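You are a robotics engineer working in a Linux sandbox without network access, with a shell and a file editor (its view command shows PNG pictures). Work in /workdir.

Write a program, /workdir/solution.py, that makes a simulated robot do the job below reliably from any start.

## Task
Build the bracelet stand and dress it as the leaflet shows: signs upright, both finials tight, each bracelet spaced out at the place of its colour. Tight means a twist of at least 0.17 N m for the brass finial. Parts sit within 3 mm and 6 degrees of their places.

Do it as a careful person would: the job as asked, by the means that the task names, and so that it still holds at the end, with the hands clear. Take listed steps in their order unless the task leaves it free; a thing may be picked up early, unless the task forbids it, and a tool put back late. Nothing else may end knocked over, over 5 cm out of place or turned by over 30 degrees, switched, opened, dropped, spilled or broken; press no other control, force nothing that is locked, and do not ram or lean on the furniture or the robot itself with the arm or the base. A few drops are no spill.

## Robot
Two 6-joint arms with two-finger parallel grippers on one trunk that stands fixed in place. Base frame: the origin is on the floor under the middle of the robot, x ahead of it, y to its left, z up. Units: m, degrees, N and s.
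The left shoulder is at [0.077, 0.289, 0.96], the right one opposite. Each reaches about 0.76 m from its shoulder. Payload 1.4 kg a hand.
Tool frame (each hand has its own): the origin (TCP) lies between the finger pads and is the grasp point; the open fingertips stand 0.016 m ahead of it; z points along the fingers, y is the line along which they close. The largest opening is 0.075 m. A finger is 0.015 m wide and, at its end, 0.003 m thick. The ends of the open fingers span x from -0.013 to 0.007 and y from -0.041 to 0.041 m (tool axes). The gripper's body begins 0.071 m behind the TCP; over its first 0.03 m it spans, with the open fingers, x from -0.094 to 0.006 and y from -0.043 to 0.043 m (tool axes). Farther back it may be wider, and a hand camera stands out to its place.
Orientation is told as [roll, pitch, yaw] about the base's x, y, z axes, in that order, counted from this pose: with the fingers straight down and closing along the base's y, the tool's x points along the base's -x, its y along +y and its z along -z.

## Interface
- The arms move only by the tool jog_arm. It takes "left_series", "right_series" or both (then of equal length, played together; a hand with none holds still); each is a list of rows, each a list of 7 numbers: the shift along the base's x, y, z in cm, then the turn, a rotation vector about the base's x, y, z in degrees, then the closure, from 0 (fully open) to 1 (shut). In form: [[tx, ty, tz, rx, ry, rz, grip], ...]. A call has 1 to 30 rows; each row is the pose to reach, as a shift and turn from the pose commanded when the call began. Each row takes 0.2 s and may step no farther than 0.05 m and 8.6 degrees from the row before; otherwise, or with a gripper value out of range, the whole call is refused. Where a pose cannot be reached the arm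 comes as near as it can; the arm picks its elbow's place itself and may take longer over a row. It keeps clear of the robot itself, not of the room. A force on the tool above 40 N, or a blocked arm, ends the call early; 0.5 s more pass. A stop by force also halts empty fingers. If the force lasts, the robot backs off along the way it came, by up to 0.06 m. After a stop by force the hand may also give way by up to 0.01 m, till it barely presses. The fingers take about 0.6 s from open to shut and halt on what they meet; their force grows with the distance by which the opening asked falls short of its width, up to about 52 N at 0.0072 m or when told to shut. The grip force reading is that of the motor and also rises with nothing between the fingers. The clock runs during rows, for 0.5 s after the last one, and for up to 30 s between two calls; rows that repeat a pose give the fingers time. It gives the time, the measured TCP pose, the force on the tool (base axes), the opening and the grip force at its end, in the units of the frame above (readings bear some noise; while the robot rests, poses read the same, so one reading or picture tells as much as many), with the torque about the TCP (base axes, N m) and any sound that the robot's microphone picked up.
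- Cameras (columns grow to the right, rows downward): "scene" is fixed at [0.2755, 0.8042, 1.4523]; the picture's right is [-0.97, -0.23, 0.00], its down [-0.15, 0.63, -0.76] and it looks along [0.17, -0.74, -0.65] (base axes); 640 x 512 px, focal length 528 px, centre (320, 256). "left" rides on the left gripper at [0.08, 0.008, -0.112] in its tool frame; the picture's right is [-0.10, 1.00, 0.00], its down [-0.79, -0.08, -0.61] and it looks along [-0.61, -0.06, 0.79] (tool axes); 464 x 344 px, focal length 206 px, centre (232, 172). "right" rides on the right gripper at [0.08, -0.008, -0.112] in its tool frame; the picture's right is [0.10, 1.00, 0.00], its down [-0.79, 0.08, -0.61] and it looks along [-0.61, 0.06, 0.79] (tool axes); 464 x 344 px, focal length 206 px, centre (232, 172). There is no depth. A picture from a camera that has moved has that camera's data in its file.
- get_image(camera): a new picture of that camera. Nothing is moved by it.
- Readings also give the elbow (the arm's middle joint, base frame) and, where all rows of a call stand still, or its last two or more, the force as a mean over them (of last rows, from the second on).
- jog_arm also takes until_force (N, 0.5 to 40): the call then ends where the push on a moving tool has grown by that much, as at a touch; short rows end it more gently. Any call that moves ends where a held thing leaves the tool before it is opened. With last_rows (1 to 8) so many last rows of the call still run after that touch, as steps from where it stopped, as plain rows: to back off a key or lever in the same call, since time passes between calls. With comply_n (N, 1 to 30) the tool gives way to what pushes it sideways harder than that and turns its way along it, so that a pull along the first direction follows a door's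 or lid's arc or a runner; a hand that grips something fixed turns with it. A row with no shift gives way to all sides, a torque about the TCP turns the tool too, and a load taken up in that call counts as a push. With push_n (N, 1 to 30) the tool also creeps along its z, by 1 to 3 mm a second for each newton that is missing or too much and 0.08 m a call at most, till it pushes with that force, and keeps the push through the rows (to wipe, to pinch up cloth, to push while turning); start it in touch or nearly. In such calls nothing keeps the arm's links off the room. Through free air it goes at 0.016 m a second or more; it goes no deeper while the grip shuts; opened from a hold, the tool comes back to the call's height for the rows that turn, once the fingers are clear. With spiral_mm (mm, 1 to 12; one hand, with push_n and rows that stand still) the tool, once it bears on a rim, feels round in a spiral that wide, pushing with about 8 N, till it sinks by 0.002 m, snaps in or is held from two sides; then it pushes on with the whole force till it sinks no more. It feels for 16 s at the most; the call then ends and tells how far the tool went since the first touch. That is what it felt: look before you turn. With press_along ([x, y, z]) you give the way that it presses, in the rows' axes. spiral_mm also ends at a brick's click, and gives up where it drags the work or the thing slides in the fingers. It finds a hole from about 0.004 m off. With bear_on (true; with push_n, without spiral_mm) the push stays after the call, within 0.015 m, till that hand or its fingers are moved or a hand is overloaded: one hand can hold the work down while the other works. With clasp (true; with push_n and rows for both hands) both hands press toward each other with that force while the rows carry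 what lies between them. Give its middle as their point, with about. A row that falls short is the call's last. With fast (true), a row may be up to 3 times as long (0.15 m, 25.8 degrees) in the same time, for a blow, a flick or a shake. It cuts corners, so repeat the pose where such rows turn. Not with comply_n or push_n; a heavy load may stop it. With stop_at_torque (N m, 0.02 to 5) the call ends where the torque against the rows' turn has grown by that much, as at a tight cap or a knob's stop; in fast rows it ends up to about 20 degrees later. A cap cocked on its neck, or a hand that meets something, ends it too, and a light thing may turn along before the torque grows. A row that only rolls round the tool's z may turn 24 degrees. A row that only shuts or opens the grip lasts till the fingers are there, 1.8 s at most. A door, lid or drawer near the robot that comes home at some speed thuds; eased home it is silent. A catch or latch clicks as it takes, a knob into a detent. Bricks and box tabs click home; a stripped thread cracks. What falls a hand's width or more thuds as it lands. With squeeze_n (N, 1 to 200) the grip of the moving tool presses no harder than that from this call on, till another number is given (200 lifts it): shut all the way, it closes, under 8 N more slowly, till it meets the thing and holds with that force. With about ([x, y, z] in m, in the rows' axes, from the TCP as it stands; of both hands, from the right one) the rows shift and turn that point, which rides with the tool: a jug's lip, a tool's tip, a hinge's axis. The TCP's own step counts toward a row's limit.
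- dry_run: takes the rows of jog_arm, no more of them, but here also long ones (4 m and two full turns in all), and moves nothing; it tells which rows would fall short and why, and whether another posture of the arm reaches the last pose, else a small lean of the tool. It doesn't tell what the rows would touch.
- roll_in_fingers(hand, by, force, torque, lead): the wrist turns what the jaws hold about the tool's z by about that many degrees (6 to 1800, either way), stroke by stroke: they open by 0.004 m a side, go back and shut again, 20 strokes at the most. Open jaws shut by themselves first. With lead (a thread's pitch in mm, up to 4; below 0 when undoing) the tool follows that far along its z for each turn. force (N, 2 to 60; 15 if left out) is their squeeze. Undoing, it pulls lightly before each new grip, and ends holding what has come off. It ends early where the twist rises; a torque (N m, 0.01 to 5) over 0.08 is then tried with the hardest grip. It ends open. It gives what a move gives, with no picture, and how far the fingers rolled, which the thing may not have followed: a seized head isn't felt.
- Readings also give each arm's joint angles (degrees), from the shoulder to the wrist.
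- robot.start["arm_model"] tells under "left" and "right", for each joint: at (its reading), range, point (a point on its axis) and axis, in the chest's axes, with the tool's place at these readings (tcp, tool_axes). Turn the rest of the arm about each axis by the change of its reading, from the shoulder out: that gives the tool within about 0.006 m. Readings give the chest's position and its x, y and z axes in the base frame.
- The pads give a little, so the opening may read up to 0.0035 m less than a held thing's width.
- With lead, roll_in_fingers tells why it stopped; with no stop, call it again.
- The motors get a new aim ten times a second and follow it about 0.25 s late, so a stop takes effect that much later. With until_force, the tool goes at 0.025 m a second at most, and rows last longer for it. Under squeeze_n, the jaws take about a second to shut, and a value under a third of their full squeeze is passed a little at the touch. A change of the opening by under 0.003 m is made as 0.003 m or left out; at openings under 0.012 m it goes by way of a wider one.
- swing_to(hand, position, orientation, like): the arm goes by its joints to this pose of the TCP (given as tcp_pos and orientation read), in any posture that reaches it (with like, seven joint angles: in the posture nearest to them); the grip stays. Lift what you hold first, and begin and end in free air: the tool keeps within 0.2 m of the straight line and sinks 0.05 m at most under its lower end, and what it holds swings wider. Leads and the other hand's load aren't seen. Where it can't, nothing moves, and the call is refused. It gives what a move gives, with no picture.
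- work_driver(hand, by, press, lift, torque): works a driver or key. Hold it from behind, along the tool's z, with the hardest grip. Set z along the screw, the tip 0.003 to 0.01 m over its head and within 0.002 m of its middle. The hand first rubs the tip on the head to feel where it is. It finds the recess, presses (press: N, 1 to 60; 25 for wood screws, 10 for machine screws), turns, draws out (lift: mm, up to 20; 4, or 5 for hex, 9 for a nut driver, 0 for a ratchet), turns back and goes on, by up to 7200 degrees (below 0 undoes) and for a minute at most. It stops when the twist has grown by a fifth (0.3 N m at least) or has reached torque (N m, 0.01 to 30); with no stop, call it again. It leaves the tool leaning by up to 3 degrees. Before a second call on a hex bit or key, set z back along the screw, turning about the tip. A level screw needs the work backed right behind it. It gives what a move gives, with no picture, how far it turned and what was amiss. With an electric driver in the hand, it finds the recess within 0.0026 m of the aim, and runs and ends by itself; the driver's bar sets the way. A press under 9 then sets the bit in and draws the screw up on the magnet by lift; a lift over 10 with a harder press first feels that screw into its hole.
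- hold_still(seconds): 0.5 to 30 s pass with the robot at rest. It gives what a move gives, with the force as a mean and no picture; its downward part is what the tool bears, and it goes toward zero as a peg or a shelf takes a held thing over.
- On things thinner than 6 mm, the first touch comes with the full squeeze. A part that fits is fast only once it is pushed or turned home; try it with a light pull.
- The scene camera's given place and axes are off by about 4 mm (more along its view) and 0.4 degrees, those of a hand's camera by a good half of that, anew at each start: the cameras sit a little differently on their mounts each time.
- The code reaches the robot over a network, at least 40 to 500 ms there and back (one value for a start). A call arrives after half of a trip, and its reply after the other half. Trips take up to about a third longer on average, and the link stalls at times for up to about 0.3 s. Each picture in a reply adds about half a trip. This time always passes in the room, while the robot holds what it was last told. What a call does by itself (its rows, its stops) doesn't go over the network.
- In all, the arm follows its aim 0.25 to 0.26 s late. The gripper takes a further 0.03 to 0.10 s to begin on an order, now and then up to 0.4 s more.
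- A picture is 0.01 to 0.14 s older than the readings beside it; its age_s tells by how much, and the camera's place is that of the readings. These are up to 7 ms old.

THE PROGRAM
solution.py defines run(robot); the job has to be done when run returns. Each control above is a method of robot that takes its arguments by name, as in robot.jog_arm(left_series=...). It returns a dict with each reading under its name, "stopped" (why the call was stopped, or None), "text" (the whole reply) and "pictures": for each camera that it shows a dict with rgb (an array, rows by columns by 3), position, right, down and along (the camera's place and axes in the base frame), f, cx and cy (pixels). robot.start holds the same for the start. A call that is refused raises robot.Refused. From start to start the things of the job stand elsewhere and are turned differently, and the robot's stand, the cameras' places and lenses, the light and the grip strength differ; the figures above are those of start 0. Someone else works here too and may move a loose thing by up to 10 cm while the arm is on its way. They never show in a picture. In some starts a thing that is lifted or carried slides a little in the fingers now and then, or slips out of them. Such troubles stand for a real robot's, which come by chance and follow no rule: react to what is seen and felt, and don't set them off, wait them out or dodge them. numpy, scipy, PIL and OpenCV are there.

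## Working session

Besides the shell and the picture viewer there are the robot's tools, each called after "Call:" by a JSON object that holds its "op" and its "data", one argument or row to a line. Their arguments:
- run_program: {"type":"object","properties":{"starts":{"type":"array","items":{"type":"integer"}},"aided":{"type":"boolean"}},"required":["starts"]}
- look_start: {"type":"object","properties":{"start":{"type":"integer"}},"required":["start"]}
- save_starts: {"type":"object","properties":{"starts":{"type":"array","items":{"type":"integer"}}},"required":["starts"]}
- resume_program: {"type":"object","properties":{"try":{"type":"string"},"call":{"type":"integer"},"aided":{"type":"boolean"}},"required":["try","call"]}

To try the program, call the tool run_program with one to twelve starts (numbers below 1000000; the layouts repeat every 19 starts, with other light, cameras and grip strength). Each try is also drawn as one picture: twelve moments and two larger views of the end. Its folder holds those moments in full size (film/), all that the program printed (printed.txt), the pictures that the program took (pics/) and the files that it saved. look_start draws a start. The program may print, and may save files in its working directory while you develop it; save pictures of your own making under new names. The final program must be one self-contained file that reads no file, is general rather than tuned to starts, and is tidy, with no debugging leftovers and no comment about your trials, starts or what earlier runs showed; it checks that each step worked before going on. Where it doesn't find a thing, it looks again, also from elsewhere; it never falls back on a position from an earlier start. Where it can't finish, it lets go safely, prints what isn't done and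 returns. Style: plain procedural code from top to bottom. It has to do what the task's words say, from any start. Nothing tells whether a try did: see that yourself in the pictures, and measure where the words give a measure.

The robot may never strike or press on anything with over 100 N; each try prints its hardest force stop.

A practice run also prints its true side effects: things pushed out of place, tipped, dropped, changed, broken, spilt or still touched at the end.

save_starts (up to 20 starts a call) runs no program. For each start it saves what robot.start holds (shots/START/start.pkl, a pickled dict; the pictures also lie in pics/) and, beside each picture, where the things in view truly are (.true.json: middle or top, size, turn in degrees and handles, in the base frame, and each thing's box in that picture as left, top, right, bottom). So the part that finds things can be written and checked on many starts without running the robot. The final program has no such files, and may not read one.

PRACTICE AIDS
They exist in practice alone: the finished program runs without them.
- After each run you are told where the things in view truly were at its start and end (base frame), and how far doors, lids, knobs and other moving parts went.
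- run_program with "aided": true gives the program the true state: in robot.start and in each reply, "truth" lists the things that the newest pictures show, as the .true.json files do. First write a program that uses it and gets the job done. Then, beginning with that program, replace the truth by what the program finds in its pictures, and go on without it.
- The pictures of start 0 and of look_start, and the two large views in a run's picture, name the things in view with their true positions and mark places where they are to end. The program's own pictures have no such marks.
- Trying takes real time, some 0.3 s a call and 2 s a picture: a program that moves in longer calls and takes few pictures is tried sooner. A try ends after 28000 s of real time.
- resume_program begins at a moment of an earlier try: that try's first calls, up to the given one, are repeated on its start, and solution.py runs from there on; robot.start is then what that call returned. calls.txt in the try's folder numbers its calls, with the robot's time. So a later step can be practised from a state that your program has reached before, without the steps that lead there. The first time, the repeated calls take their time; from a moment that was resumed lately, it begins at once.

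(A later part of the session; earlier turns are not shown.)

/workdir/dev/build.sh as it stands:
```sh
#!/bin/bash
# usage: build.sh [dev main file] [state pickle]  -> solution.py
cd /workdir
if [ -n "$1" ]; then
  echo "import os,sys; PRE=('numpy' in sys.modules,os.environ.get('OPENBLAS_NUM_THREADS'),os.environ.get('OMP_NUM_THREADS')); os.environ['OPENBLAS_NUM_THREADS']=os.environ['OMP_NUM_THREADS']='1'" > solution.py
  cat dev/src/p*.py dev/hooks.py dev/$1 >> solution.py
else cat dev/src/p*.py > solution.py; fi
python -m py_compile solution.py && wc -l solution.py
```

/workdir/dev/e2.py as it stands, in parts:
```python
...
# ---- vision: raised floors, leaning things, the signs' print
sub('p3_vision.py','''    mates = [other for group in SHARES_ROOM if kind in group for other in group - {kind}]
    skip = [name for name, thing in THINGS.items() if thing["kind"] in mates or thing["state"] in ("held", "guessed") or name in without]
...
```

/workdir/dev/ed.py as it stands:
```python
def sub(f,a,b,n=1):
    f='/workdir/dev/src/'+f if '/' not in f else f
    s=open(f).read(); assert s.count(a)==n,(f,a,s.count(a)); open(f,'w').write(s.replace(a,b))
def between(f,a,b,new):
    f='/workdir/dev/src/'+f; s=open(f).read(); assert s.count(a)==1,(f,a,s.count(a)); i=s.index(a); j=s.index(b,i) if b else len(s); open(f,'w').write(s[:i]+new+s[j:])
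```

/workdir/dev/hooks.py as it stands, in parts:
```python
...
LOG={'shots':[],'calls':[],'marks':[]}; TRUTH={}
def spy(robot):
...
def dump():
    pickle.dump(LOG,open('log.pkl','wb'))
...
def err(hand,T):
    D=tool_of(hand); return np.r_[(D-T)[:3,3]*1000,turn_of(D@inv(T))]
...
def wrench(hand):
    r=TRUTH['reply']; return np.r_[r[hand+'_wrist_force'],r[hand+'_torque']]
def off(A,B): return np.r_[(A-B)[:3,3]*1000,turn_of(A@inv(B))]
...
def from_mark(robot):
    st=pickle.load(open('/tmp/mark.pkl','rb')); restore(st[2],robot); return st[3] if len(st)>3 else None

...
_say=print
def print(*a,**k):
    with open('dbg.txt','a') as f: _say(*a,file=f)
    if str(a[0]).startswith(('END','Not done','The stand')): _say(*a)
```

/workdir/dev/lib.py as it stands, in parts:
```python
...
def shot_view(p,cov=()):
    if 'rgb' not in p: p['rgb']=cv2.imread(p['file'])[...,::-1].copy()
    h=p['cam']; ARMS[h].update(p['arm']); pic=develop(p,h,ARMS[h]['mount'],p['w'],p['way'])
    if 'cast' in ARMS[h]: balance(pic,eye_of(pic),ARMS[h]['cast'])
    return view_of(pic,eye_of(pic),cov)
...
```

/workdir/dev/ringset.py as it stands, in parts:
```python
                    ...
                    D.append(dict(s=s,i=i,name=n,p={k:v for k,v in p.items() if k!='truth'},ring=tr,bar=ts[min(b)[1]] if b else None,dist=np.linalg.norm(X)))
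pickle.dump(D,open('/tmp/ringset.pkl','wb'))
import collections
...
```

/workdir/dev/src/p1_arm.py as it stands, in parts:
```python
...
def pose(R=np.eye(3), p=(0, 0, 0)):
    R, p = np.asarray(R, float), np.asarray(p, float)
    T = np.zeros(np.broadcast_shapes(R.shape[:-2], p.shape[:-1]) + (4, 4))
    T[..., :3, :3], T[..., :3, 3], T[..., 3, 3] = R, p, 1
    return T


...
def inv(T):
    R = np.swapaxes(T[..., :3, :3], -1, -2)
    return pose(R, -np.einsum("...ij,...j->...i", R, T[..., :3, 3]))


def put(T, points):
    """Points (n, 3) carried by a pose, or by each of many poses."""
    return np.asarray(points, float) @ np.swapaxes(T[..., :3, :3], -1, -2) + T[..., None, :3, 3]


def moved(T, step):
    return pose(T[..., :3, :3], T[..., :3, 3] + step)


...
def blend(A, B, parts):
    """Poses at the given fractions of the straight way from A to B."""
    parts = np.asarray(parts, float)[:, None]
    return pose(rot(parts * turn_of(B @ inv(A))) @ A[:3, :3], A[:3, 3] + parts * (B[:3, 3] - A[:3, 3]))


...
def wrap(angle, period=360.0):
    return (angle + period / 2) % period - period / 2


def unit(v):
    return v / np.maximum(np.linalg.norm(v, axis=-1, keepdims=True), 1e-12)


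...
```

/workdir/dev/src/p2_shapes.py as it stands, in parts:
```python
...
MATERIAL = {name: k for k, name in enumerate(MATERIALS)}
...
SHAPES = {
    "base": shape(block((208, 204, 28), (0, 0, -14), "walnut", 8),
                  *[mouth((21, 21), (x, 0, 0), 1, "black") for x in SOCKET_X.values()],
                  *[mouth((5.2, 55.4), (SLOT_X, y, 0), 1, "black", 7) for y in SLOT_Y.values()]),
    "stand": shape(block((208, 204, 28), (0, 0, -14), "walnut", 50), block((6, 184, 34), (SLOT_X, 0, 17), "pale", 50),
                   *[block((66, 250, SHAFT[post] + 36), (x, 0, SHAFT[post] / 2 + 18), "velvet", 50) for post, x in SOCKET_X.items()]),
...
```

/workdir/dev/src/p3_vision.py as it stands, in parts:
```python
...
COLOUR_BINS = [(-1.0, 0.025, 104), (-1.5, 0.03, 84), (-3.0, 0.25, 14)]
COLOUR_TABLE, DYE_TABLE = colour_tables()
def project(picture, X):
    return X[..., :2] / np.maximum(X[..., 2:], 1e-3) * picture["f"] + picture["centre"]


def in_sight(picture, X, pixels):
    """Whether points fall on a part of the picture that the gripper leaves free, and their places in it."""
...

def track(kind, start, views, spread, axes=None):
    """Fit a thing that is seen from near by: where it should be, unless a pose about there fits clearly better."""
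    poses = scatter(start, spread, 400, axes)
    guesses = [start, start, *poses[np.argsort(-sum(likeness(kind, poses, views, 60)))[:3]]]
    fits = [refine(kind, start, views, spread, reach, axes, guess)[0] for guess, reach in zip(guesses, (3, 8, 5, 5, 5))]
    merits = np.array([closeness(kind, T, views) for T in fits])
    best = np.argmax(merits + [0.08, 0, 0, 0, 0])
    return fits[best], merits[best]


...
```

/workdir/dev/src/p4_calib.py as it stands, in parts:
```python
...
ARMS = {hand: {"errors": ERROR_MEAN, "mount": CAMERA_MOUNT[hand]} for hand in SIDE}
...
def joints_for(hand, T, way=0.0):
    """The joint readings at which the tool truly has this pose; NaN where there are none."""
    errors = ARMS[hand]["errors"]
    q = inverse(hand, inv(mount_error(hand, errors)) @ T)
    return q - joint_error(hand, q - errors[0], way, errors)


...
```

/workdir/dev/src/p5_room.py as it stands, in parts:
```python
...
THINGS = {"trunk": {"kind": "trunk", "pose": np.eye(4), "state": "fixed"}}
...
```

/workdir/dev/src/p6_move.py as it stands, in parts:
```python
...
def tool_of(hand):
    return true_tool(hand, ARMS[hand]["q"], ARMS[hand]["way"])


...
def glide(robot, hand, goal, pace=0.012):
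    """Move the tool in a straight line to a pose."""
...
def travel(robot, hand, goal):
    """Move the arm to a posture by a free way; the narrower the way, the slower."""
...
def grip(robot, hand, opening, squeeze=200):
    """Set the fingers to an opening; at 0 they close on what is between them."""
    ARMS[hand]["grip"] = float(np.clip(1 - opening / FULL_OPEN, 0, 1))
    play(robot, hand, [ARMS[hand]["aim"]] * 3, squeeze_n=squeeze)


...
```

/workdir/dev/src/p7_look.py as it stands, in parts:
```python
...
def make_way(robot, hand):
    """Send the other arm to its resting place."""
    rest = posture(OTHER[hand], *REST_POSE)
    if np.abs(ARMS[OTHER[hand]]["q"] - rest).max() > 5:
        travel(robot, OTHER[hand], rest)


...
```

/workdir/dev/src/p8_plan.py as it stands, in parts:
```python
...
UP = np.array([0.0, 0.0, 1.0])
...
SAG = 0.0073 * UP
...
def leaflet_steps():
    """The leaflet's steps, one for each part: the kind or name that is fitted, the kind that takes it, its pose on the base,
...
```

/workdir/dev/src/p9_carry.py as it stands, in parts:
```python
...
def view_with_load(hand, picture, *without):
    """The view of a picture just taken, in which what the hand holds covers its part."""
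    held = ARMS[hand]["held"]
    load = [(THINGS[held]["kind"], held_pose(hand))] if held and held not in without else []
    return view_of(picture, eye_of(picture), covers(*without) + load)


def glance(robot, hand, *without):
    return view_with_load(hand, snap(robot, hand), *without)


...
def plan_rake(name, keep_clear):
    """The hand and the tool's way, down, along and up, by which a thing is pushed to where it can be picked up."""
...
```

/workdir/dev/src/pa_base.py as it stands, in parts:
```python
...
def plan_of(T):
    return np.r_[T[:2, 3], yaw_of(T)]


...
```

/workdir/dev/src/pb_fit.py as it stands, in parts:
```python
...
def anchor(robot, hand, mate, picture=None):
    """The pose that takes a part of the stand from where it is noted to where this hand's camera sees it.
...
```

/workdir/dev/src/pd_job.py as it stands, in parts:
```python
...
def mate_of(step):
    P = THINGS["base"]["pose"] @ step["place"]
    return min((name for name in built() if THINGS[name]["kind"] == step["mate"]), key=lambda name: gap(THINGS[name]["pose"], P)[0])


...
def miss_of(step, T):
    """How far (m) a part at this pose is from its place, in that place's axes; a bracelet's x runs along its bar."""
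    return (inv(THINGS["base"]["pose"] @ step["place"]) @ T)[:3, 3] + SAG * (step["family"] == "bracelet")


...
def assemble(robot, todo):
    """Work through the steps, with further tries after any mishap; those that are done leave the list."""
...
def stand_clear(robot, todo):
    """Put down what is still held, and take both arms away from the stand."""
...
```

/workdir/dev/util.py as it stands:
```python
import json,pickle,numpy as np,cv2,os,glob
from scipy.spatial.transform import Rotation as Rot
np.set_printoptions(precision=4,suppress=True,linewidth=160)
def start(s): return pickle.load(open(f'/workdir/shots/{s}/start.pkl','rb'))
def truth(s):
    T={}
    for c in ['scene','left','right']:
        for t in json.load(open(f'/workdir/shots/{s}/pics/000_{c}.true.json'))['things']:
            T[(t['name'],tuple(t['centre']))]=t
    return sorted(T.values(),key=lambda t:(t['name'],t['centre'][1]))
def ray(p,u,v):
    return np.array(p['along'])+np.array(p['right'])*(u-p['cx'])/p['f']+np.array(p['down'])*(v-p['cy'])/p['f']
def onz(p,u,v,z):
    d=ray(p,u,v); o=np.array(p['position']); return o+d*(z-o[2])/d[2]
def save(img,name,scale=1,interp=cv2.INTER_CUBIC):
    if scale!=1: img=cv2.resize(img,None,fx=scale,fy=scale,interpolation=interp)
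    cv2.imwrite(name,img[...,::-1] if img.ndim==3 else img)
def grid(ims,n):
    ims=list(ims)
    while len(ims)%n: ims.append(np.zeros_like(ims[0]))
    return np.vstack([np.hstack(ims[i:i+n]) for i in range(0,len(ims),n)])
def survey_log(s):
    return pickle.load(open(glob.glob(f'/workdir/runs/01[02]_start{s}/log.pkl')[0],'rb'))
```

```bash
cd /workdir/runs; for s in 3 12 17 2 8; do echo "== $s"; grep -A8 "^  rake\|^  park collar" 055_start$s/dbg.txt | grep "rak\|FOUND\|park\|width" | head -24 | cut -c1-135; done
```

```text
== 3
  rake collar 2 left [0.729 0.610] [0.685 0.585] [0.819 0.219 -0.530]
  raking [2.8 -2.0 8.4 0.4 -1.0 -0.3]
  raking [2.5 -0.6 6.6 0.2 -0.7 -0.1]
  raking [1.2 0.4 1.5 0.2 -0.6 -0.0]
  raking [-0.7 -0.8 -0.8 -0.0 -0.0 -0.0]
  rake collar 2 left [0.719 0.606] [0.679 0.537] [0.734 0.424 -0.530]
  raking [3.2 -2.2 8.0 0.4 -0.7 -0.3]
  raking [2.2 -1.3 3.7 0.3 -0.5 -0.2]
  raking [0.9 0.4 -1.0 0.2 -0.2 -0.1]
  raking [0.3 -0.4 -1.5 0.1 -0.2 -0.1]
  rake collar 2 left [0.714 0.586] [0.658 0.530] [0.734 0.424 -0.530]
  raking [2.0 -0.4 5.5 0.6 -0.6 -0.0]
  raking [2.2 -0.1 4.9 0.3 -0.7 0.1]
  raking [0.0 0.6 -0.5 0.1 -0.1 -0.2]
  raking [0.3 0.3 -0.5 0.1 -0.2 -0.2]
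  rake collar 2 left [0.710 0.583] [0.662 0.570] [0.682 0.394 -0.616]
  raking [1.9 -0.8 5.9 0.3 -0.4 -0.0]
  raking [2.5 -0.4 5.9 0.4 -0.8 -0.0]
  raking [4.6 1.0 6.4 0.6 -1.1 -0.0]
  raking [-0.1 -0.3 -0.9 0.0 0.1 0.1]
== 12
  rake collar 1 left [0.757 0.316] [0.644 0.251] [0.707 0.000 -0.707]
  raking [0.4 -0.2 5.0 0.0 -0.4 -0.0]
  raking [0.7 0.3 2.3 0.0 -0.3 -0.0]
  raking [-0.3 1.1 -1.6 -0.1 0.0 0.3]
  raking [0.5 0.5 0.4 0.2 -0.1 -0.1]
  rake collar 1 left [0.746 0.311] [0.696 0.311] [0.707 0.000 -0.707]
  raking [2.0 1.4 8.9 -0.1 -0.8 0.2]
  raking [0.3 1.4 2.9 -0.0 -0.6 0.2]
  raking [1.8 0.8 3.0 -0.0 -0.8 -0.1]
  raking [-0.6 1.2 0.4 0.1 -0.3 0.0]
  rake collar 1 left [0.732 0.311] [0.688 0.336] [0.683 -0.183 -0.707]
  raking [1.1 -0.7 6.9 0.2 -0.6 -0.2]
  raking [0.5 -2.0 2.7 0.1 -0.4 -0.2]
  raking [2.5 -1.4 4.8 -0.1 -1.0 -0.4]
  raking [0.5 -1.5 1.0 0.1 -0.2 -0.2]
  rake collar 2 left [0.630 0.509] [0.565 0.621] [0.483 0.129 -0.866]
  raking [0.9 -0.1 4.2 0.2 -0.4 -0.2]
  raking [2.6 1.0 5.7 0.3 -0.8 -0.2]
  raking [1.5 1.2 3.3 0.2 -0.4 -0.2]
  raking [0.8 -0.7 -0.4 0.0 -0.1 -0.3]
  rake collar 2 left [0.629 0.513] [0.608 0.590] [0.433 0.250 -0.866]
  raking [0.9 2.0 5.3 0.2 -0.5 0.0]
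  raking [-2.0 1.7 0.4 0.1 0.1 0.0]
  raking [4.0 -0.3 5.9 0.3 -0.8 -0.4]
== 17
  rake collar 1 left [0.669 0.039] [0.703 0.164] [0.612 -0.354 -0.707]
  raking [1.5 0.1 5.5 -0.2 -0.4 0.1]
  raking [2.2 -0.6 5.1 -0.2 -0.5 0.1]
  raking [2.2 -2.1 6.8 0.1 -0.7 -0.0]
  raking [0.3 -1.3 -0.1 0.1 -0.4 0.0]
  rake collar 1 left [0.672 0.052] [0.705 0.178] [0.612 -0.354 -0.707]
  raking [2.0 0.3 5.4 -0.2 -0.5 -0.1]
  raking [2.5 0.2 4.4 -0.2 -0.7 0.0]
  raking [1.2 0.5 4.2 0.1 -0.5 -0.2]
  raking [-0.4 -0.8 -2.4 0.0 0.2 -0.2]
  rake collar 1 left [0.679 0.081] [0.599 0.081] [0.612 -0.354 -0.707]
  raking [2.4 -2.0 7.5 -0.2 -0.7 0.0]
  raking [4.0 -1.6 7.3 -0.2 -1.2 0.1]
  raking [1.0 1.3 -1.5 0.1 -0.1 0.4]
  raking [0.5 1.4 -0.7 0.1 -0.0 0.2]
  rake collar 1 left [0.678 0.081] [0.613 0.194] [0.683 -0.183 -0.707]
  raking [2.2 1.4 6.9 -0.4 -0.6 0.1]
  raking [2.1 -0.2 3.7 -0.4 -0.7 -0.0]
  raking [-0.8 -0.6 -1.1 0.1 -0.1 -0.3]
  raking [-1.6 0.3 -1.6 0.0 0.2 -0.0]
  rake collar 1 left [0.674 0.088] [0.594 0.088] [0.612 -0.354 -0.707]
  raking [1.5 -1.1 7.7 -0.0 -0.8 0.0]
  raking [1.2 -0.7 3.0 -0.0 -0.6 0.1]
  raking [-0.6 0.8 -1.2 -0.1 -0.2 0.3]
== 2
  park collar 1 left 9 upright [0.443 0.550]
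  width 0.039 0.04
== 8
```

```bash
cd /workdir/dev; cat mk.py ed.py; python mk.py 55:3 | grep -n "collar" | head; cat cont.py; python mk.py 55:12 | grep collar | head -4
```

```text
"""mk.py RUN[:START] [mark index]: list marks, or copy one to /tmp/mark.pkl and tell the call to resume at"""
import sys,glob,pickle
r=sys.argv[1].split(':'); d=glob.glob('/workdir/runs/%03d_start%s'%(int(r[0]),r[1] if len(r)>1 else '*'))[0]; L=pickle.load(open(d+'/log.pkl','rb'))
last=int(open(d+'/calls.txt').read().strip().split('\n')[-1].split()[0].rstrip('.:')); first=last-len(L['calls'])
if len(sys.argv)<3: print([(i,m[0],first+m[1]) for i,m in enumerate(L['marks'])])
else: m=L['marks'][int(sys.argv[2])]; pickle.dump(m,open('/tmp/mark.pkl','wb')); print(d.split('/')[-1],m[0],'call',first+m[1])
def sub(f,a,b,n=1):
    f='/workdir/dev/src/'+f if '/' not in f else f
    s=open(f).read(); assert s.count(a)==n,(f,a,s.count(a)); open(f,'w').write(s.replace(a,b))
def between(f,a,b,new):
    f='/workdir/dev/src/'+f; s=open(f).read(); assert s.count(a)==1,(f,a,s.count(a)); i=s.index(a); j=s.index(b,i) if b else len(s); open(f,'w').write(s[:i]+new+s[j:])
1:[(0, 'step black sign', 4), (1, 'face', 4), (2, 'face', 45), (3, 'face', 61), (4, 'hover black sign', 89), (5, 'step red sign', 100), (6, 'hover red sign', 110), (7, 'step cream sign', 121), (8, 'hover cream sign', 131), (9, 'step tall post', 142), (10, 'face', 142), (11, 'hover tall post', 168), (12, 'step short post', 179), (13, 'hover short post', 190), (14, 'hover short post', 200), (15, 'hover short post', 209), (16, 'hover short post', 218), (17, 'step collar', 229), (18, 'hover collar', 240), (19, 'step collar', 252), (20, 'step collar', 259), (21, 'step collar', 280), (22, 'step collar', 301), (23, 'step collar', 322), (24, 'hover collar',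 346), (25, 'step bar', 358), (26, 'hover bar', 370), (27, 'step bar', 382), (28, 'hover bar', 396), (29, 'step finial', 408), (30, 'hover finial', 420), (31, 'step finial', 526), (32, 'step finial', 539), (33, 'hover finial', 552), (34, 'step yellow bracelet', 682), (35, 'hover yellow bracelet', 694), (36, 'step teal bracelet', 706), (37, 'hover teal bracelet', 716), (38, 'step purple bracelet', 728), (39, 'hover purple bracelet', 743), (40, 'step orange bracelet', 752), (41, 'hover orange bracelet', 763), (42, 'step white bracelet', 778), (43, 'hover white bracelet', 788), (44, 'step white bracelet', 879), (45, 'step white bracelet', 879), (46, 'step white bracelet', 879), (47, 'step white bracelet', 879), (48, 'step white bracelet', 879), (49, 'step white bracelet', 879), (50, 'step white bracelet', 879), (51, 'step white bracelet', 879), (52, 'step white bracelet', 879), (53, 'step white bracelet', 879), (54, 'step white bracelet', 879), (55, 'step white bracelet', 879), (56, 'step white bracelet', 879), (57, 'step white bracelet', 879), (58, 'step white bracelet', 879)]
def run(robot):
    robot=spy(robot); a=from_mark(robot); todo=a[0] if a else leaflet_steps()
    for t in todo: t['tries']=0
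    try:
        if not a: face_base(robot); clear_round(robot)
        assemble(robot,todo); stand_clear(robot); print('left',[t['part'] for t in todo])
    except Exception: traceback.print_exc(limit=-3)
    print('END calls',len(LOG['calls']),'cpu',round(_time.process_time())); dump()
[(0, 'step black sign', 4), (1, 'face', 4), (2, 'face', 36), (3, 'hover black sign', 82), (4, 'step red sign', 93), (5, 'hover red sign', 103), (6, 'step cream sign', 114), (7, 'hover cream sign', 124), (8, 'step tall post', 135), (9, 'face', 135), (10, 'hover tall post', 160), (11, 'step short post', 171), (12, 'hover short post', 182), (13, 'step collar', 193), (14, 'step collar', 201), (15, 'step collar', 221), (16, 'step collar', 242), (17, 'hover collar', 265), (18, 'step collar', 277), (19, 'step collar', 285), (20, 'step collar', 306), (21, 'hover collar', 330), (22, 'step bar', 342), (23, 'hover bar', 355), (24, 'step bar', 367), (25, 'hover bar', 381), (26, 'hover bar', 390), (27, 'hover bar', 399), (28, 'step finial', 411), (29, 'hover finial', 424), (30, 'step finial', 438), (31, 'step finial', 445), (32, 'hover finial', 456), (33, 'step finial', 561), (34, 'hover finial', 573), (35, 'step yellow bracelet', 721), (36, 'hover yellow bracelet', 735), (37, 'step yellow bracelet', 767), (38, 'step teal bracelet', 768), (39, 'hover teal bracelet', 781), (40, 'step purple bracelet', 793), (41, 'hover purple bracelet', 807), (42, 'step orange bracelet', 819), (43, 'hover orange bracelet', 830), (44, 'step white bracelet', 842), (45, 'hover white bracelet', 856), (46, 'step white bracelet', 885), (47, 'step red bracelet', 886), (48, 'hover red bracelet', 900), (49, 'step blue bracelet', 909), (50, 'step blue bracelet', 926), (51, 'hover blue bracelet', 937), (52, 'step green bracelet',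 949), (53, 'hover green bracelet', 962), (54, 'step yellow bracelet', 977), (55, 'step purple bracelet', 982), (56, 'step white bracelet', 984), (57, 'step blue bracelet', 986), (58, 'step teal bracelet', 988), (59, 'step orange bracelet', 993), (60, 'step red bracelet', 995), (61, 'step green bracelet', 997)]
```

```bash
cd /workdir/dev; rm -rf /tmp/src_bak10; cp -r src /tmp/src_bak10; python - <<'E'
from ed import *
between('p6_move.py','    band = [0.51','\n\n\ndef bearing','''    band = [0.55, 0.38, 0.46, 0.78, 0.84, 0.8] + np.abs(torque) * [0, 0.13, 0.11, 0.29, 0.6, 0]
    return way * band + [0, -0.2, 0.18, 0, 0, 0] + torque * [0, 0.003, 0.08, 0, 0.9, 0]''')
E
cat > cont.py <<'E'
def run(robot):
    robot=spy(robot); a=from_mark(robot); todo=a[0] if a else leaflet_steps()
    todo=todo[:COUNT]
    try:
        assemble(robot,todo); stand_clear(robot,todo); print('END left',[t['part'] for t in todo])
    except Exception: print(traceback.format_exc(limit=-3)); print('END crash')
    print('END calls',len(LOG['calls']),'cpu',round(_time.process_time())); dump()
COUNT=30
E
cat > x1.py <<'E'
def run(robot):
    robot=spy(robot); a=from_mark(robot); name='collar 1'; thing=THINGS[name]
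    hand, tools, P = plan_rake(name, [plan_of(THINGS['base']['pose'])])
    _say(hand,tools[2][:3],P[:3,3],thing['pose'][:3])
    make_way(robot, hand); grip(robot, hand, 0.0); travel(robot, hand, joints_for(hand, tools[0]))
    seen, merit = track(thing["kind"], thing["pose"], [glance(robot, hand, name)], [2.5, 2.5, 0.7, 0.3, 0.3, 3]); _say(off(seen,thing['pose']),merit)
    d=(seen - thing["pose"])[:3, 3] * [1, 1, 0]; seq=[tools[1],tools[2],moved(tools[2],-.004*UP)]+[moved(T,-.004*UP) for T in blend(tools[2],tools[4],[.1,.2,.4,.7,1])]+[tools[5]]
    for T in seq:
        glide(robot,hand,moved(T,d),.006); _say(err(hand,moved(T,d)),tool_of(hand)[:3,3]*1000,wrench(hand)[:3]); glance(robot,hand); _say([(t['centre'],t['yaw'],t['tilt']) for t in TRUTH['now'] if 'collar' in t['name']])
    dump()
E
python mk.py 55:12 13; ./build.sh x1.py
```

```text
055_start12 step collar call 193
2658 solution.py
```

Call:
{"op": "resume_program", "data": {
  "try": "055_start12",
  "call": 193,
  "aided": true
}}

```text
start 12: the program ran to its end; ended at 529 s after 23 calls; force stops 0; side effects: none; picture: runs/056_start12/film.png
truly, at the start (base frame, m): weighted stand base middle [0.446, 0.121, 0.754], turned -178.0 degrees; short oak post middle [0.605, 0.3, 0.809], turned -90.0 degrees; square brass collar middle [0.756, 0.316, 0.744], turned 127.0 degrees; velvet bar middle [0.553, 0.404, 0.763], turned -92.0 degrees; tall oak post middle [0.605, 0.36, 0.852], turned -90.0 degrees; square brass collar middle [0.63, 0.508, 0.744], turned -39.0 degrees; velvet bar middle [0.483, -0.177, 0.763], turned -93.0 degrees; sign plate middle [0.61, -0.145, 0.773], turned -90.0 degrees; sign plate middle [0.65, -0.145, 0.773], turned -90.0 degrees; sign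 plate middle [0.57, -0.145, 0.773], turned -90.0 degrees; wide laced bracelet middle [0.387, -0.228, 0.778], turned -96.0 degrees; wide laced bracelet middle [0.357, 0.321, 0.772], turned 176.0 degrees; wide laced bracelet middle [0.44, 0.426, 0.778], turned -84.0 degrees; wide laced bracelet middle [0.325, -0.049, 0.75], turned -89.0 degrees; wide laced bracelet middle [0.445, 0.378, 0.778], turned -84.0 degrees; wide laced bracelet middle [0.383, 0.568, 0.75], turned -82.0 degrees
truly, at the end (base frame, m): weighted stand base middle [0.411, 0.001, 0.754], turned -89.0 degrees; short oak post middle [0.381, 0.001, 0.809], turned -179.0 degrees; square brass collar middle [0.735, 0.34, 0.744], turned 120.0 degrees; velvet bar middle [0.553, 0.404, 0.763], turned -92.0 degrees; tall oak post middle [0.477, 0.003, 0.852], turned -88.0 degrees; square brass collar middle [0.63, 0.508, 0.744], turned -39.0 degrees; velvet bar middle [0.446, -0.426, 0.763], turned 180.0 degrees; sign plate middle [0.324, 0.063, 0.773], turned -89.0 degrees; sign plate middle [0.325, -0.001, 0.773], turned -88.0 degrees; sign plate middle [0.326, -0.065, 0.773], turned -88.0 degrees; wide laced bracelet middle [0.387, -0.229, 0.78], turned -96.0 degrees; wide laced bracelet middle [0.357, 0.321, 0.772], turned 176.0 degrees; wide laced bracelet middle [0.44, 0.426, 0.778], turned -84.0 degrees; wide laced bracelet middle [0.497, -0.276, 0.75], turned -48.0 degrees; wide laced bracelet middle [0.445, 0.378, 0.778], turned -84.0 degrees; wide laced bracelet middle [0.383, 0.568, 0.75], turned -82.0 degrees
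left [[ 0.26 -0.68  0.68  0.75]
 [-0.97 -0.18  0.18  0.31]
 [-0.   -0.71 -0.71  0.76]] [0.72 0.35 0.74] [[ 0.8  -0.6   0.    0.76]
 [ 0.6   0.8  -0.    0.32]
 [-0.    0.    1.    0.74]]
[-0.26  0.34  0.07 -0.01  0.01 -0.13] 0.6922000483565702
[-0.19 -0.55  1.52  0.15  0.08 -0.18] [748.68 307.21 776.96] [-0.1 -0.6 -0.3]
[([0.756, 0.316, 0.744], 127.0, 0), ([0.63, 0.508, 0.744], -39.0, 0)]
[ 2.73  0.11  5.49  0.06 -0.77  0.08] [751.6  307.87 760.92] [-2.3 -0.2  0.3]
[([0.758, 0.316, 0.744], 127.0, 0), ([0.63, 0.508, 0.744], -39.0, 0)]
[ 4.06 -0.78  9.18 -0.17 -1.05 -0.13] [752.92 306.98 760.61] [ 3.  -0.3  0.9]
[([0.758, 0.316, 0.744], 127.0, 0), ([0.63, 0.508, 0.744], -39.0, 0)]
[ 1.92 -0.1   4.66  0.31 -0.79 -0.16] [747.25 311.19 756.1 ] [-9.2 -0.1  0.8]
[([0.758, 0.316, 0.744], 127.0, 0), ([0.63, 0.508, 0.744], -39.0, 0)]
[ 3.59 -2.72  5.23 -0.2  -1.15 -0.45] [745.38 312.1  756.66] [-5.6  0.   0.8]
[([0.757, 0.316, 0.744], 127.0, 0), ([0.63, 0.508, 0.744], -39.0, 0)]
[ 4.14 -4.46  6.58 -0.08 -1.55 -0.74] [738.87 317.43 758.01] [ 1.9 -0.7  0.1]
[([0.753, 0.319, 0.744], 127.0, 0), ([0.63, 0.508, 0.744], -39.0, 0)]
[ 5.   -3.85  7.03 -0.22 -1.4  -0.74] [729.12 328.66 758.47] [ 2.2 -0.6 -0.4]
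[([0.745, 0.329, 0.744], 126.0, 0), ([0.63, 0.508, 0.744], -39.0, 0)]
[ 4.23 -4.34  7.04 -0.26 -1.63 -0.63] [717.75 338.78 758.48] [-1.1 -0.8  0.1]
[([0.735, 0.34, 0.744], 120.0, 0), ([0.63, 0.508, 0.744], -39.0, 0)]
[-0.12 -1.43 -2.04 -0.   -0.12 -0.08] [713.39 341.69 793.39] [ 1.2 -1.3 -0.7]
[([0.735, 0.34, 0.744], 120.0, 0), ([0.63, 0.508, 0.744], -39.0, 0)]
```

```bash
cd /workdir/dev; export OMP_NUM_THREADS=1 OPENBLAS_NUM_THREADS=1; cat > ringev.py <<'E'
from lib import *
D=pickle.load(open('/tmp/ringset.pkl','rb')); steps={s['part']:s for s in leaflet_steps()}; out=[]
SP=eval(sys.argv[1]) if len(sys.argv)>1 else [4,1.5,.5,1,1,5]
for d in D:
    p=d['p']; THINGS.clear(); THINGS.update(p['things']); name=d['name']; step=steps[name]; v=shot_view(p); h=p['cam']; ARMS[h]['held']=None
    mate=mate_of(step); thing=THINGS[name]; centre=thing['pose'][:3,3]
    try: offset=anchor(None,h,mate,v['picture'])
    except RuntimeError: continue
    place=THINGS['base']['pose']@step['place']; axes=offset@pose(place[:3,:3],centre); view=view_with_load(h,v['picture'],name)
    seen,merit=track('bracelet',offset@thing['pose'],[view],SP,axes); S=inv(offset)@seen
    a=(inv(place)@S)[:3,0]; yaw=wrap(np.degrees(np.arctan2(a[1],a[0])),180); y=1000*miss_of(step,S)[0]
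    side=unit(v['eye'][:3,3]-centre)
    far=moved(offset@thing['pose'],place[:3,0]*.0225*np.sign(step['place'][1,3])*(1 if abs(step['place'][1,3])<.06 else 1))
    ty=tyaw=np.nan
    if d['ring'] and d['bar']:
        u=np.radians(wrap(d['bar']['yaw']-90,180)+90); u=np.array([np.cos(u),np.sin(u),0]); ty=1000*((np.array(d['ring']['centre'])-d['bar']['centre'])@u-step['place'][1,3]); tyaw=wrap(d['ring']['yaw']-d['bar']['yaw'],90)
    out.append((d['s'],d['i'],name.split()[0],y,ty,yaw,tyaw,merit,side[1]*np.sign(step['place'][1,3]),side[0],side[2],d['dist']))
pickle.dump(out,open('/tmp/ringev.pkl','wb'))
A=np.array([o[3:] for o in out]); N=np.array([o[2] for o in out]); ok=np.isfinite(A[:,1]); sg=np.array([np.sign(steps[n+' bracelet']['place'][1,3]) for n in N])
def rep(t,m):
    k=m&ok; e=(A[k,0]-A[k,1]); w=A[k,2]-A[k,3]
    print(t,m.sum(),k.sum(),'y err %.2f sd %.2f outward %.2f max %.1f'%(e.mean(),e.std(),(e*sg[k]).mean(),abs(e).max(initial=0)),'yaw err %.1f sd %.1f max %.1f'%(w.mean(),w.std(),abs(w).max(initial=0)),'merit',np.percentile(A[m,4],[0,10,50]).round(2))
for lo,hi in ((-1,-.6),(-.6,-.3),(-.3,.3),(.3,.6),(.6,.8),(.8,1)): 
    m=(A[:,5]>lo)&(A[:,5]<=hi)
    if m.any(): rep(f'side {lo}',m)
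for n in set(N): rep(n,(N==n)&(abs(A[:,5])<.6))
for o in out:
    if abs(o[6])>3.5 and abs(o[8])<.8: print(o[:3],np.round(o[3:],1))
E
time python ringev.py 2>&1 | grep -v Warn | grep -v "ret =" | cut -c1-140
```

```text
  print(t,m.sum(),k.sum(),'y err %.2f sd %.2f outward %.2f max %.1f'%(e.mean(),e.std(),(e*sg[k]).mean(),abs(e).max(initial=0)),'yaw err %.1f
  arrmean = um.true_divide(arrmean, div, out=arrmean,
side -1 17 16 y err -0.16 sd 0.88 outward 0.16 max 1.4 yaw err -1.4 sd 2.6 max 7.8 merit [0.38 0.43 0.51]
side -0.6 26 23 y err 0.16 sd 0.96 outward 0.32 max 2.2 yaw err -0.3 sd 2.1 max 8.3 merit [0.26 0.37 0.52]
side -0.3 16 12 y err -0.45 sd 2.03 outward -0.33 max 6.8 yaw err 0.3 sd 2.1 max 6.1 merit [0.18 0.36 0.51]
side 0.3 145 102 y err 0.11 sd 0.94 outward 0.06 max 3.2 yaw err -0.2 sd 1.5 max 8.9 merit [0.31 0.41 0.51]
side 0.6 51 33 y err -0.00 sd 0.71 outward 0.19 max 1.9 yaw err -0.7 sd 2.2 max 9.8 merit [0.31 0.39 0.51]
side 0.8 27 16 y err -1.21 sd 3.09 outward -1.66 max 11.5 yaw err -2.1 sd 3.8 max 10.7 merit [0.27 0.32 0.43]
red 17 17 y err 0.01 sd 1.20 outward 0.01 max 3.2 yaw err -0.2 sd 2.7 max 8.9 merit [0.36 0.43 0.56]
teal 33 33 y err -0.27 sd 1.47 outward -0.27 max 6.8 yaw err 0.2 sd 2.1 max 8.3 merit [0.31 0.44 0.51]
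yellow 31 31 y err 0.02 sd 0.57 outward -0.02 max 1.5 yaw err -0.2 sd 0.8 max 1.8 merit [0.44 0.48 0.56]
orange 19 19 y err 0.82 sd 0.77 outward 0.82 max 2.2 yaw err -0.2 sd 1.2 max 3.7 merit [0.41 0.47 0.52]
green 14 14 y err 0.17 sd 0.93 outward 0.17 max 1.9 yaw err -0.1 sd 1.0 max 2.1 merit [0.41 0.43 0.52]
blue 25 0 y err nan sd nan outward nan max 0.0 yaw err nan sd nan max 0.0 merit [0.42 0.42 0.48]
purple 18 18 y err -0.02 sd 1.03 outward 0.02 max 2.3 yaw err -0.7 sd 1.6 max 4.1 merit [0.42 0.43 0.52]
white 30 5 y err -0.08 sd 0.41 outward 0.08 max 0.7 yaw err 0.3 sd 1.1 max 1.7 merit [0.18 0.31 0.41]
(1, 152, 'purple') [-1.6 -1.   2.7  4.   0.6  0.2 -0.5  0.8  0.2]
(1, 153, 'purple') [-1.3 -1.   2.5  4.   0.6  0.4 -0.5  0.8  0.2]
(2, 106, 'purple') [-0.9 -2.   2.2  4.   0.5  0.5  0.2  0.8  0.2]
(2, 180, 'purple') [-1.8 -2.   2.9  4.   0.5  0.5 -0.5  0.7  0.2]
(2, 181, 'purple') [-1.4 -2.   2.5  4.   0.5  0.4  0.   0.9  0.2]
(2, 182, 'purple') [-1.6 -2.   3.1  4.   0.6  0.5  0.1  0.9  0.2]
(5, 130, 'red') [ 7.9 11.  -0.9  8.   0.4  0.5 -0.5  0.7  0.2]
(5, 131, 'red') [ 9.1 11.   3.9  8.   0.4  0.6 -0.2  0.8  0.2]
(5, 132, 'red') [ 9.1 11.   2.9  8.   0.5  0.6 -0.2  0.8  0.2]
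(5, 139, 'red') [ 3.8  4.   3.4  4.   0.6  0.6 -0.2  0.8  0.2]
(5, 140, 'red') [ 3.8  4.   3.6  4.   0.6  0.7 -0.2  0.7  0.2]
(5, 141, 'red') [ 2.9  4.   2.1  4.   0.5  0.8 -0.2  0.6  0.2]
(8, 116, 'teal') [ 1.5  2.  -4.4 -5.   0.6  0.4  0.4  0.8  0.2]
(8, 130, 'teal') [ 0.9  2.  -0.2 -5.   0.4 -0.6 -0.1  0.8  0.2]
(12, 188, 'purple') [-1.6 -0.   3.9  8.   0.5  0.5 -0.5  0.7  0.2]
(14, 81, 'teal') [ 7.3  6.2 -6.8 -8.   0.5  0.6 -0.4  0.7  0.2]
(14, 82, 'teal') [ 7.2  6.2 -6.2 -8.   0.6 -0.2 -0.6  0.8  0.2]
(14, 83, 'teal') [-0.6  6.2 -1.9 -8.   0.3  0.3 -0.8  0.5  0.2]
(14, 90, 'teal') [  4.8   6.2 -16.3  -8.    0.4  -0.4  -0.3   0.8   0.2]
(14, 91, 'teal') [  4.9   6.2 -14.7  -8.    0.4  -0.6  -0.2   0.8   0.2]
(14, 92, 'teal') [  5.    6.2 -15.8  -8.    0.4  -0.7  -0.2   0.7   0.2]
(14, 95, 'teal') [ 0.1  1.1  3.2  5.   0.6 -0.7 -0.   0.7  0.2]
(14, 101, 'purple') [-0.5 -0.3 -0.8  9.   0.4  0.7 -0.2  0.6  0.2]
(14, 110, 'teal') [-2.2 -2.   3.5  4.   0.5 -0.4 -0.4  0.8  0.2]
real	0m45.513s
user	0m44.866s
sys	0m0.323s
```

```bash
cd /workdir/dev; export OMP_NUM_THREADS=1 OPENBLAS_NUM_THREADS=1; python - <<'E'
from ed import *
sub('p3_vision.py','def track(kind, start, views, spread, axes=None):','def track(kind, start, views, spread, axes=None, trust=0.08):')
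sub('p3_vision.py','merits + [0.08, 0, 0, 0, 0]','merits + [trust, 0, 0, 0, 0]')
sub('/workdir/dev/ringev.py',"[view],SP,axes); S=","[view],SP,axes,0.0); S=")
sub('/workdir/dev/ringev.py',"    ty=tyaw=np.nan\n","""    ty=tyaw=np.nan
    nb={'yellow':'purple','teal':'orange','white':'blue','red':'green'}.get(name.split()[0])
    if nb and THINGS[nb+' bracelet']['state']!='placed':
        ABS.append(track('bracelet',offset@moved(THINGS['base']['pose']@steps[nb+' bracelet']['place'],-SAG),[view_with_load(h,v['picture'])],SP,offset@THINGS['base']['pose']@steps[nb+' bracelet']['place'],0.)[1])
""")
sub('/workdir/dev/ringev.py',"out=[]\n","out=[]; ABS=[]\n")
open('/workdir/dev/ringev.py','a').write("print('absent',np.percentile(ABS,[0,50,90,100]).round(2))\n")
E
(python ringev.py "[5,1,.5,1,1,7]" 2>&1 | grep -v "Warn\|ret =\|print(\|arrmean" | cut -c1-140 > /tmp/a.txt & python ringev.py "[5,.5,.3,.5,.5,7]" 2>&1 | grep -v "Warn\|ret =\|print(\|arrmean" | cut -c1-140 > /tmp/b.txt; wait); cat /tmp/a.txt; head -14 /tmp/b.txt; tail -1 /tmp/b.txt
```

```text
side -1 17 16 y err -0.22 sd 1.20 outward 0.36 max 3.3 yaw err -1.0 sd 3.1 max 7.6 merit [0.38 0.4  0.52]
side -0.6 26 23 y err 0.10 sd 0.90 outward 0.35 max 1.9 yaw err 0.1 sd 2.7 max 8.3 merit [0.27 0.36 0.52]
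side -0.3 16 12 y err 0.21 sd 0.78 outward 0.33 max 1.6 yaw err -0.2 sd 1.3 max 2.4 merit [0.21 0.41 0.49]
side 0.3 145 102 y err 0.21 sd 0.91 outward 0.13 max 2.9 yaw err -0.1 sd 1.8 max 9.3 merit [0.27 0.42 0.52]
side 0.6 51 33 y err 0.17 sd 0.61 outward 0.25 max 1.2 yaw err -0.5 sd 2.5 max 9.8 merit [0.36 0.39 0.51]
side 0.8 27 16 y err -0.20 sd 2.53 outward -1.73 max 5.2 yaw err -1.1 sd 4.0 max 11.5 merit [0.29 0.37 0.46]
green 14 14 y err 0.42 sd 0.86 outward 0.42 max 2.0 yaw err 0.3 sd 1.4 max 3.6 merit [0.4  0.46 0.53]
orange 19 19 y err 0.64 sd 0.74 outward 0.64 max 1.9 yaw err -0.2 sd 1.6 max 3.8 merit [0.42 0.47 0.52]
teal 33 33 y err 0.08 sd 0.98 outward 0.08 max 2.4 yaw err 0.2 sd 2.2 max 8.3 merit [0.41 0.45 0.52]
white 30 5 y err 0.34 sd 1.08 outward -0.34 max 2.3 yaw err -0.1 sd 1.5 max 2.2 merit [0.21 0.3  0.41]
red 17 17 y err 0.31 sd 0.99 outward 0.31 max 2.9 yaw err -0.1 sd 2.8 max 9.3 merit [0.42 0.48 0.57]
blue 25 0 y err nan sd nan outward nan max 0.0 yaw err nan sd nan max 0.0 merit [0.41 0.42 0.49]
purple 18 18 y err -0.16 sd 0.90 outward 0.16 max 1.8 yaw err -0.3 sd 1.7 max 3.4 merit [0.4  0.43 0.53]
yellow 31 31 y err 0.06 sd 0.68 outward -0.06 max 1.7 yaw err -0.2 sd 1.8 max 7.0 merit [0.45 0.5  0.57]
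(1, 152, 'purple') [-1.5 -1.   2.9  4.   0.7  0.2 -0.5  0.8  0.2]
(1, 153, 'purple') [-0.4 -1.   4.6  4.   0.5  0.4 -0.5  0.8  0.2]
(2, 106, 'purple') [-2.2 -2.   4.2  4.   0.6  0.5  0.2  0.8  0.2]
(2, 180, 'purple') [-2.  -2.   3.   4.   0.5  0.5 -0.5  0.7  0.2]
(2, 181, 'purple') [-1.5 -2.   2.7  4.   0.5  0.4  0.   0.9  0.2]
(2, 182, 'purple') [-1.6 -2.   3.1  4.   0.6  0.5  0.1  0.9  0.2]
(5, 130, 'red') [ 8.1 11.  -1.3  8.   0.4  0.5 -0.5  0.7  0.2]
(5, 131, 'red') [ 9.8 11.   4.4  8.   0.5  0.6 -0.2  0.8  0.2]
(5, 132, 'red') [10.8 11.   8.   8.   0.6  0.6 -0.2  0.8  0.2]
(5, 139, 'red') [ 4.   4.   3.8  4.   0.6  0.6 -0.2  0.8  0.2]
(5, 140, 'red') [ 3.8  4.   4.5  4.   0.6  0.7 -0.2  0.7  0.2]
(5, 141, 'red') [ 3.5  4.   4.7  4.   0.5  0.8 -0.2  0.6  0.2]
(8, 116, 'teal') [ 1.5  2.  -4.5 -5.   0.6  0.4  0.4  0.8  0.2]
(8, 130, 'teal') [ 1.5  2.   2.3 -5.   0.5 -0.6 -0.1  0.8  0.2]
(12, 188, 'purple') [-1.5 -0.   4.6  8.   0.5  0.5 -0.5  0.7  0.2]
(14, 81, 'teal') [ 7.6  6.2 -7.3 -8.   0.5  0.6 -0.4  0.7  0.2]
(14, 82, 'teal') [ 7.2  6.2 -6.8 -8.   0.6 -0.2 -0.6  0.8  0.2]
(14, 83, 'teal') [ 7.8  6.2 -8.9 -8.   0.5  0.3 -0.8  0.5  0.2]
(14, 90, 'teal') [  4.8   6.2 -16.3  -8.    0.4  -0.4  -0.3   0.8   0.2]
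(14, 91, 'teal') [  4.8   6.2 -14.7  -8.    0.4  -0.6  -0.2   0.8   0.2]
(14, 92, 'teal') [  5.3   6.2 -15.6  -8.    0.4  -0.7  -0.2   0.7   0.2]
(14, 95, 'teal') [ 0.1  1.1  3.6  5.   0.6 -0.7 -0.   0.7  0.2]
(14, 101, 'purple') [-0.4 -0.3 -0.8  9.   0.4  0.7 -0.2  0.6  0.2]
(14, 110, 'teal') [-0.8 -2.   5.8  4.   0.5 -0.4 -0.4  0.8  0.2]
absent [-0.01  0.17  0.27  0.31]
side -1 17 16 y err -0.23 sd 1.16 outward 0.33 max 3.2 yaw err -0.7 sd 3.3 max 7.3 merit [0.34 0.39 0.49]
side -0.6 26 23 y err -0.02 sd 0.87 outward 0.35 max 1.8 yaw err 0.1 sd 2.9 max 8.2 merit [0.25 0.38 0.48]
side -0.3 16 12 y err 0.25 sd 0.83 outward 0.40 max 1.8 yaw err -0.1 sd 1.4 max 2.4 merit [0.2  0.39 0.47]
side 0.3 145 102 y err 0.13 sd 0.91 outward 0.09 max 2.3 yaw err -0.0 sd 2.0 max 10.0 merit [0.27 0.37 0.5 ]
side 0.6 51 33 y err 0.06 sd 0.77 outward 0.21 max 2.0 yaw err -0.7 sd 2.3 max 7.9 merit [0.28 0.36 0.49]
side 0.8 27 16 y err -0.42 sd 1.99 outward -1.40 max 3.8 yaw err -1.4 sd 4.2 max 11.5 merit [0.28 0.31 0.41]
purple 18 18 y err -0.20 sd 0.87 outward 0.20 max 1.8 yaw err -0.3 sd 2.1 max 6.4 merit [0.42 0.43 0.51]
green 14 14 y err 0.09 sd 0.77 outward 0.09 max 1.5 yaw err 0.7 sd 1.5 max 3.2 merit [0.4  0.45 0.49]
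orange 19 19 y err 0.59 sd 0.76 outward 0.59 max 1.9 yaw err 0.0 sd 1.8 max 3.7 merit [0.4  0.44 0.51]
teal 33 33 y err 0.05 sd 1.01 outward 0.05 max 2.3 yaw err 0.2 sd 2.3 max 8.2 merit [0.41 0.45 0.5 ]
blue 25 0 y err nan sd nan outward nan max 0.0 yaw err nan sd nan max 0.0 merit [0.37 0.4  0.47]
red 17 17 y err 0.29 sd 0.92 outward 0.29 max 2.3 yaw err -0.3 sd 3.0 max 10.0 merit [0.35 0.46 0.56]
white 30 5 y err 0.33 sd 1.13 outward -0.33 max 2.3 yaw err 0.1 sd 1.2 max 1.9 merit [0.2  0.27 0.36]
yellow 31 31 y err -0.03 sd 0.69 outward 0.03 max 1.6 yaw err -0.3 sd 1.9 max 7.2 merit [0.4  0.47 0.56]
absent [-0.02  0.17  0.25  0.3 ]
```

```bash
cd /workdir/dev; export OMP_NUM_THREADS=1 OPENBLAS_NUM_THREADS=1; cat > t4.py <<'E'
from lib import *
D=pickle.load(open('/tmp/ringset.pkl','rb')); steps={s['part']:s for s in leaflet_steps()}; B=[];V=[]
skin=SHAPES['bracelet']['skin']; skin=skin[skin[:,6]==MATERIAL['laced']]
for d in D:
    if not d['name'].startswith('white'): continue
    p=d['p']; THINGS.clear(); THINGS.update(p['things']); name=d['name']; step=steps[name]; v=shot_view(p); h=p['cam']; ARMS[h]['held']=None
    offset=anchor(None,h,mate_of(step),v['picture']); view=view_with_load(h,v['picture'],name); P=offset@THINGS[name]['pose']; place=THINGS['base']['pose']@step['place']
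    T,m=track('bracelet',P,[view],[5,1,.5,1,1,7],offset@place,0.)
    for T,out in ((T,B),(moved(T,[0,-.022,0]),V)):
        cam=inv(view['eye'])@T; X=put(cam,skin[:,:3]); seen,pl=in_sight(view['picture'],X,project(view['picture'],X))
        seen&=(view['depth'][pl]>X[:,2]-.004)&((unit(X)*(skin[:,3:6]@cam[:3,:3].T)).sum(1)<-.3); out.append(view['picture']['bins'][pl[seen]])
for nm,b in (('white',np.concatenate(B)),('beside',np.concatenate(V))):
    idx=np.array(np.unravel_index(b,[n for _,_,n in COLOUR_BINS])).T; t=np.array([l for l,_,_ in COLOUR_BINS])+(idx+.5)*[s for _,s,_ in COLOUR_BINS]
    print(nm,len(b),{n:round(float(COLOUR_TABLE[b,k].mean()),2) for n,k in MATERIAL.items()})
    for lo,hi in ((-1,-.04),(-.04,0),(0,.04),(.04,.1),(.1,.2),(.2,.3),(.3,.4),(.4,1)):
        m=(t[:,0]>lo)&(t[:,0]<=hi)
        if m.sum()>3: print('  ',lo,m.sum(),t[m].mean(0).round(2),t[m].std(0).round(2))
E
python t4.py
```

```text
white 1977 {'table': -0.3, 'walnut': -0.61, 'oak': -0.54, 'brass': -0.66, 'velvet': -0.87, 'grey': -0.29, 'pale': -0.15, 'paper': -0.69, 'black': -0.62, 'red': -0.94, 'laced': 0.07}
   -1 5 [-0.06  0.13 -0.32] [0.   0.05 0.56]
   -0.04 314 [-0.02  0.07 -0.21] [0.01 0.04 0.47]
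   0 684 [ 0.03 -0.01 -0.65] [0.01 0.03 0.36]
   0.04 315 [ 0.07 -0.04 -0.8 ] [0.01 0.04 0.33]
   0.1 210 [ 0.15 -0.13 -1.09] [0.03 0.06 0.39]
   0.2 274 [ 0.25 -0.26 -1.31] [0.03 0.07 0.37]
   0.3 144 [ 0.34 -0.32 -1.42] [0.02 0.09 0.38]
   0.4 31 [ 0.43 -0.36 -1.53] [0.02 0.06 0.23]
beside 2031 {'table': -0.8, 'walnut': -0.88, 'oak': -0.89, 'brass': -0.9, 'velvet': 0.34, 'grey': 0.05, 'pale': -0.74, 'paper': -0.85, 'black': 0.1, 'red': -0.94, 'laced': 0.44}
   -1 223 [-0.07  0.18 -1.5 ] [0.01 0.04 0.59]
   -0.04 931 [-0.02  0.13 -1.36] [0.01 0.06 0.65]
   0 560 [ 0.02  0.07 -1.56] [0.01 0.08 0.59]
   0.04 158 [ 0.07 -0.01 -1.53] [0.01 0.1  0.7 ]
   0.1 77 [ 0.14 -0.04 -1.62] [0.03 0.11 0.67]
   0.2 44 [ 0.26 -0.22 -1.25] [0.02 0.13 0.39]
   0.3 38 [ 0.34 -0.25 -1.3 ] [0.03 0.13 0.42]
```

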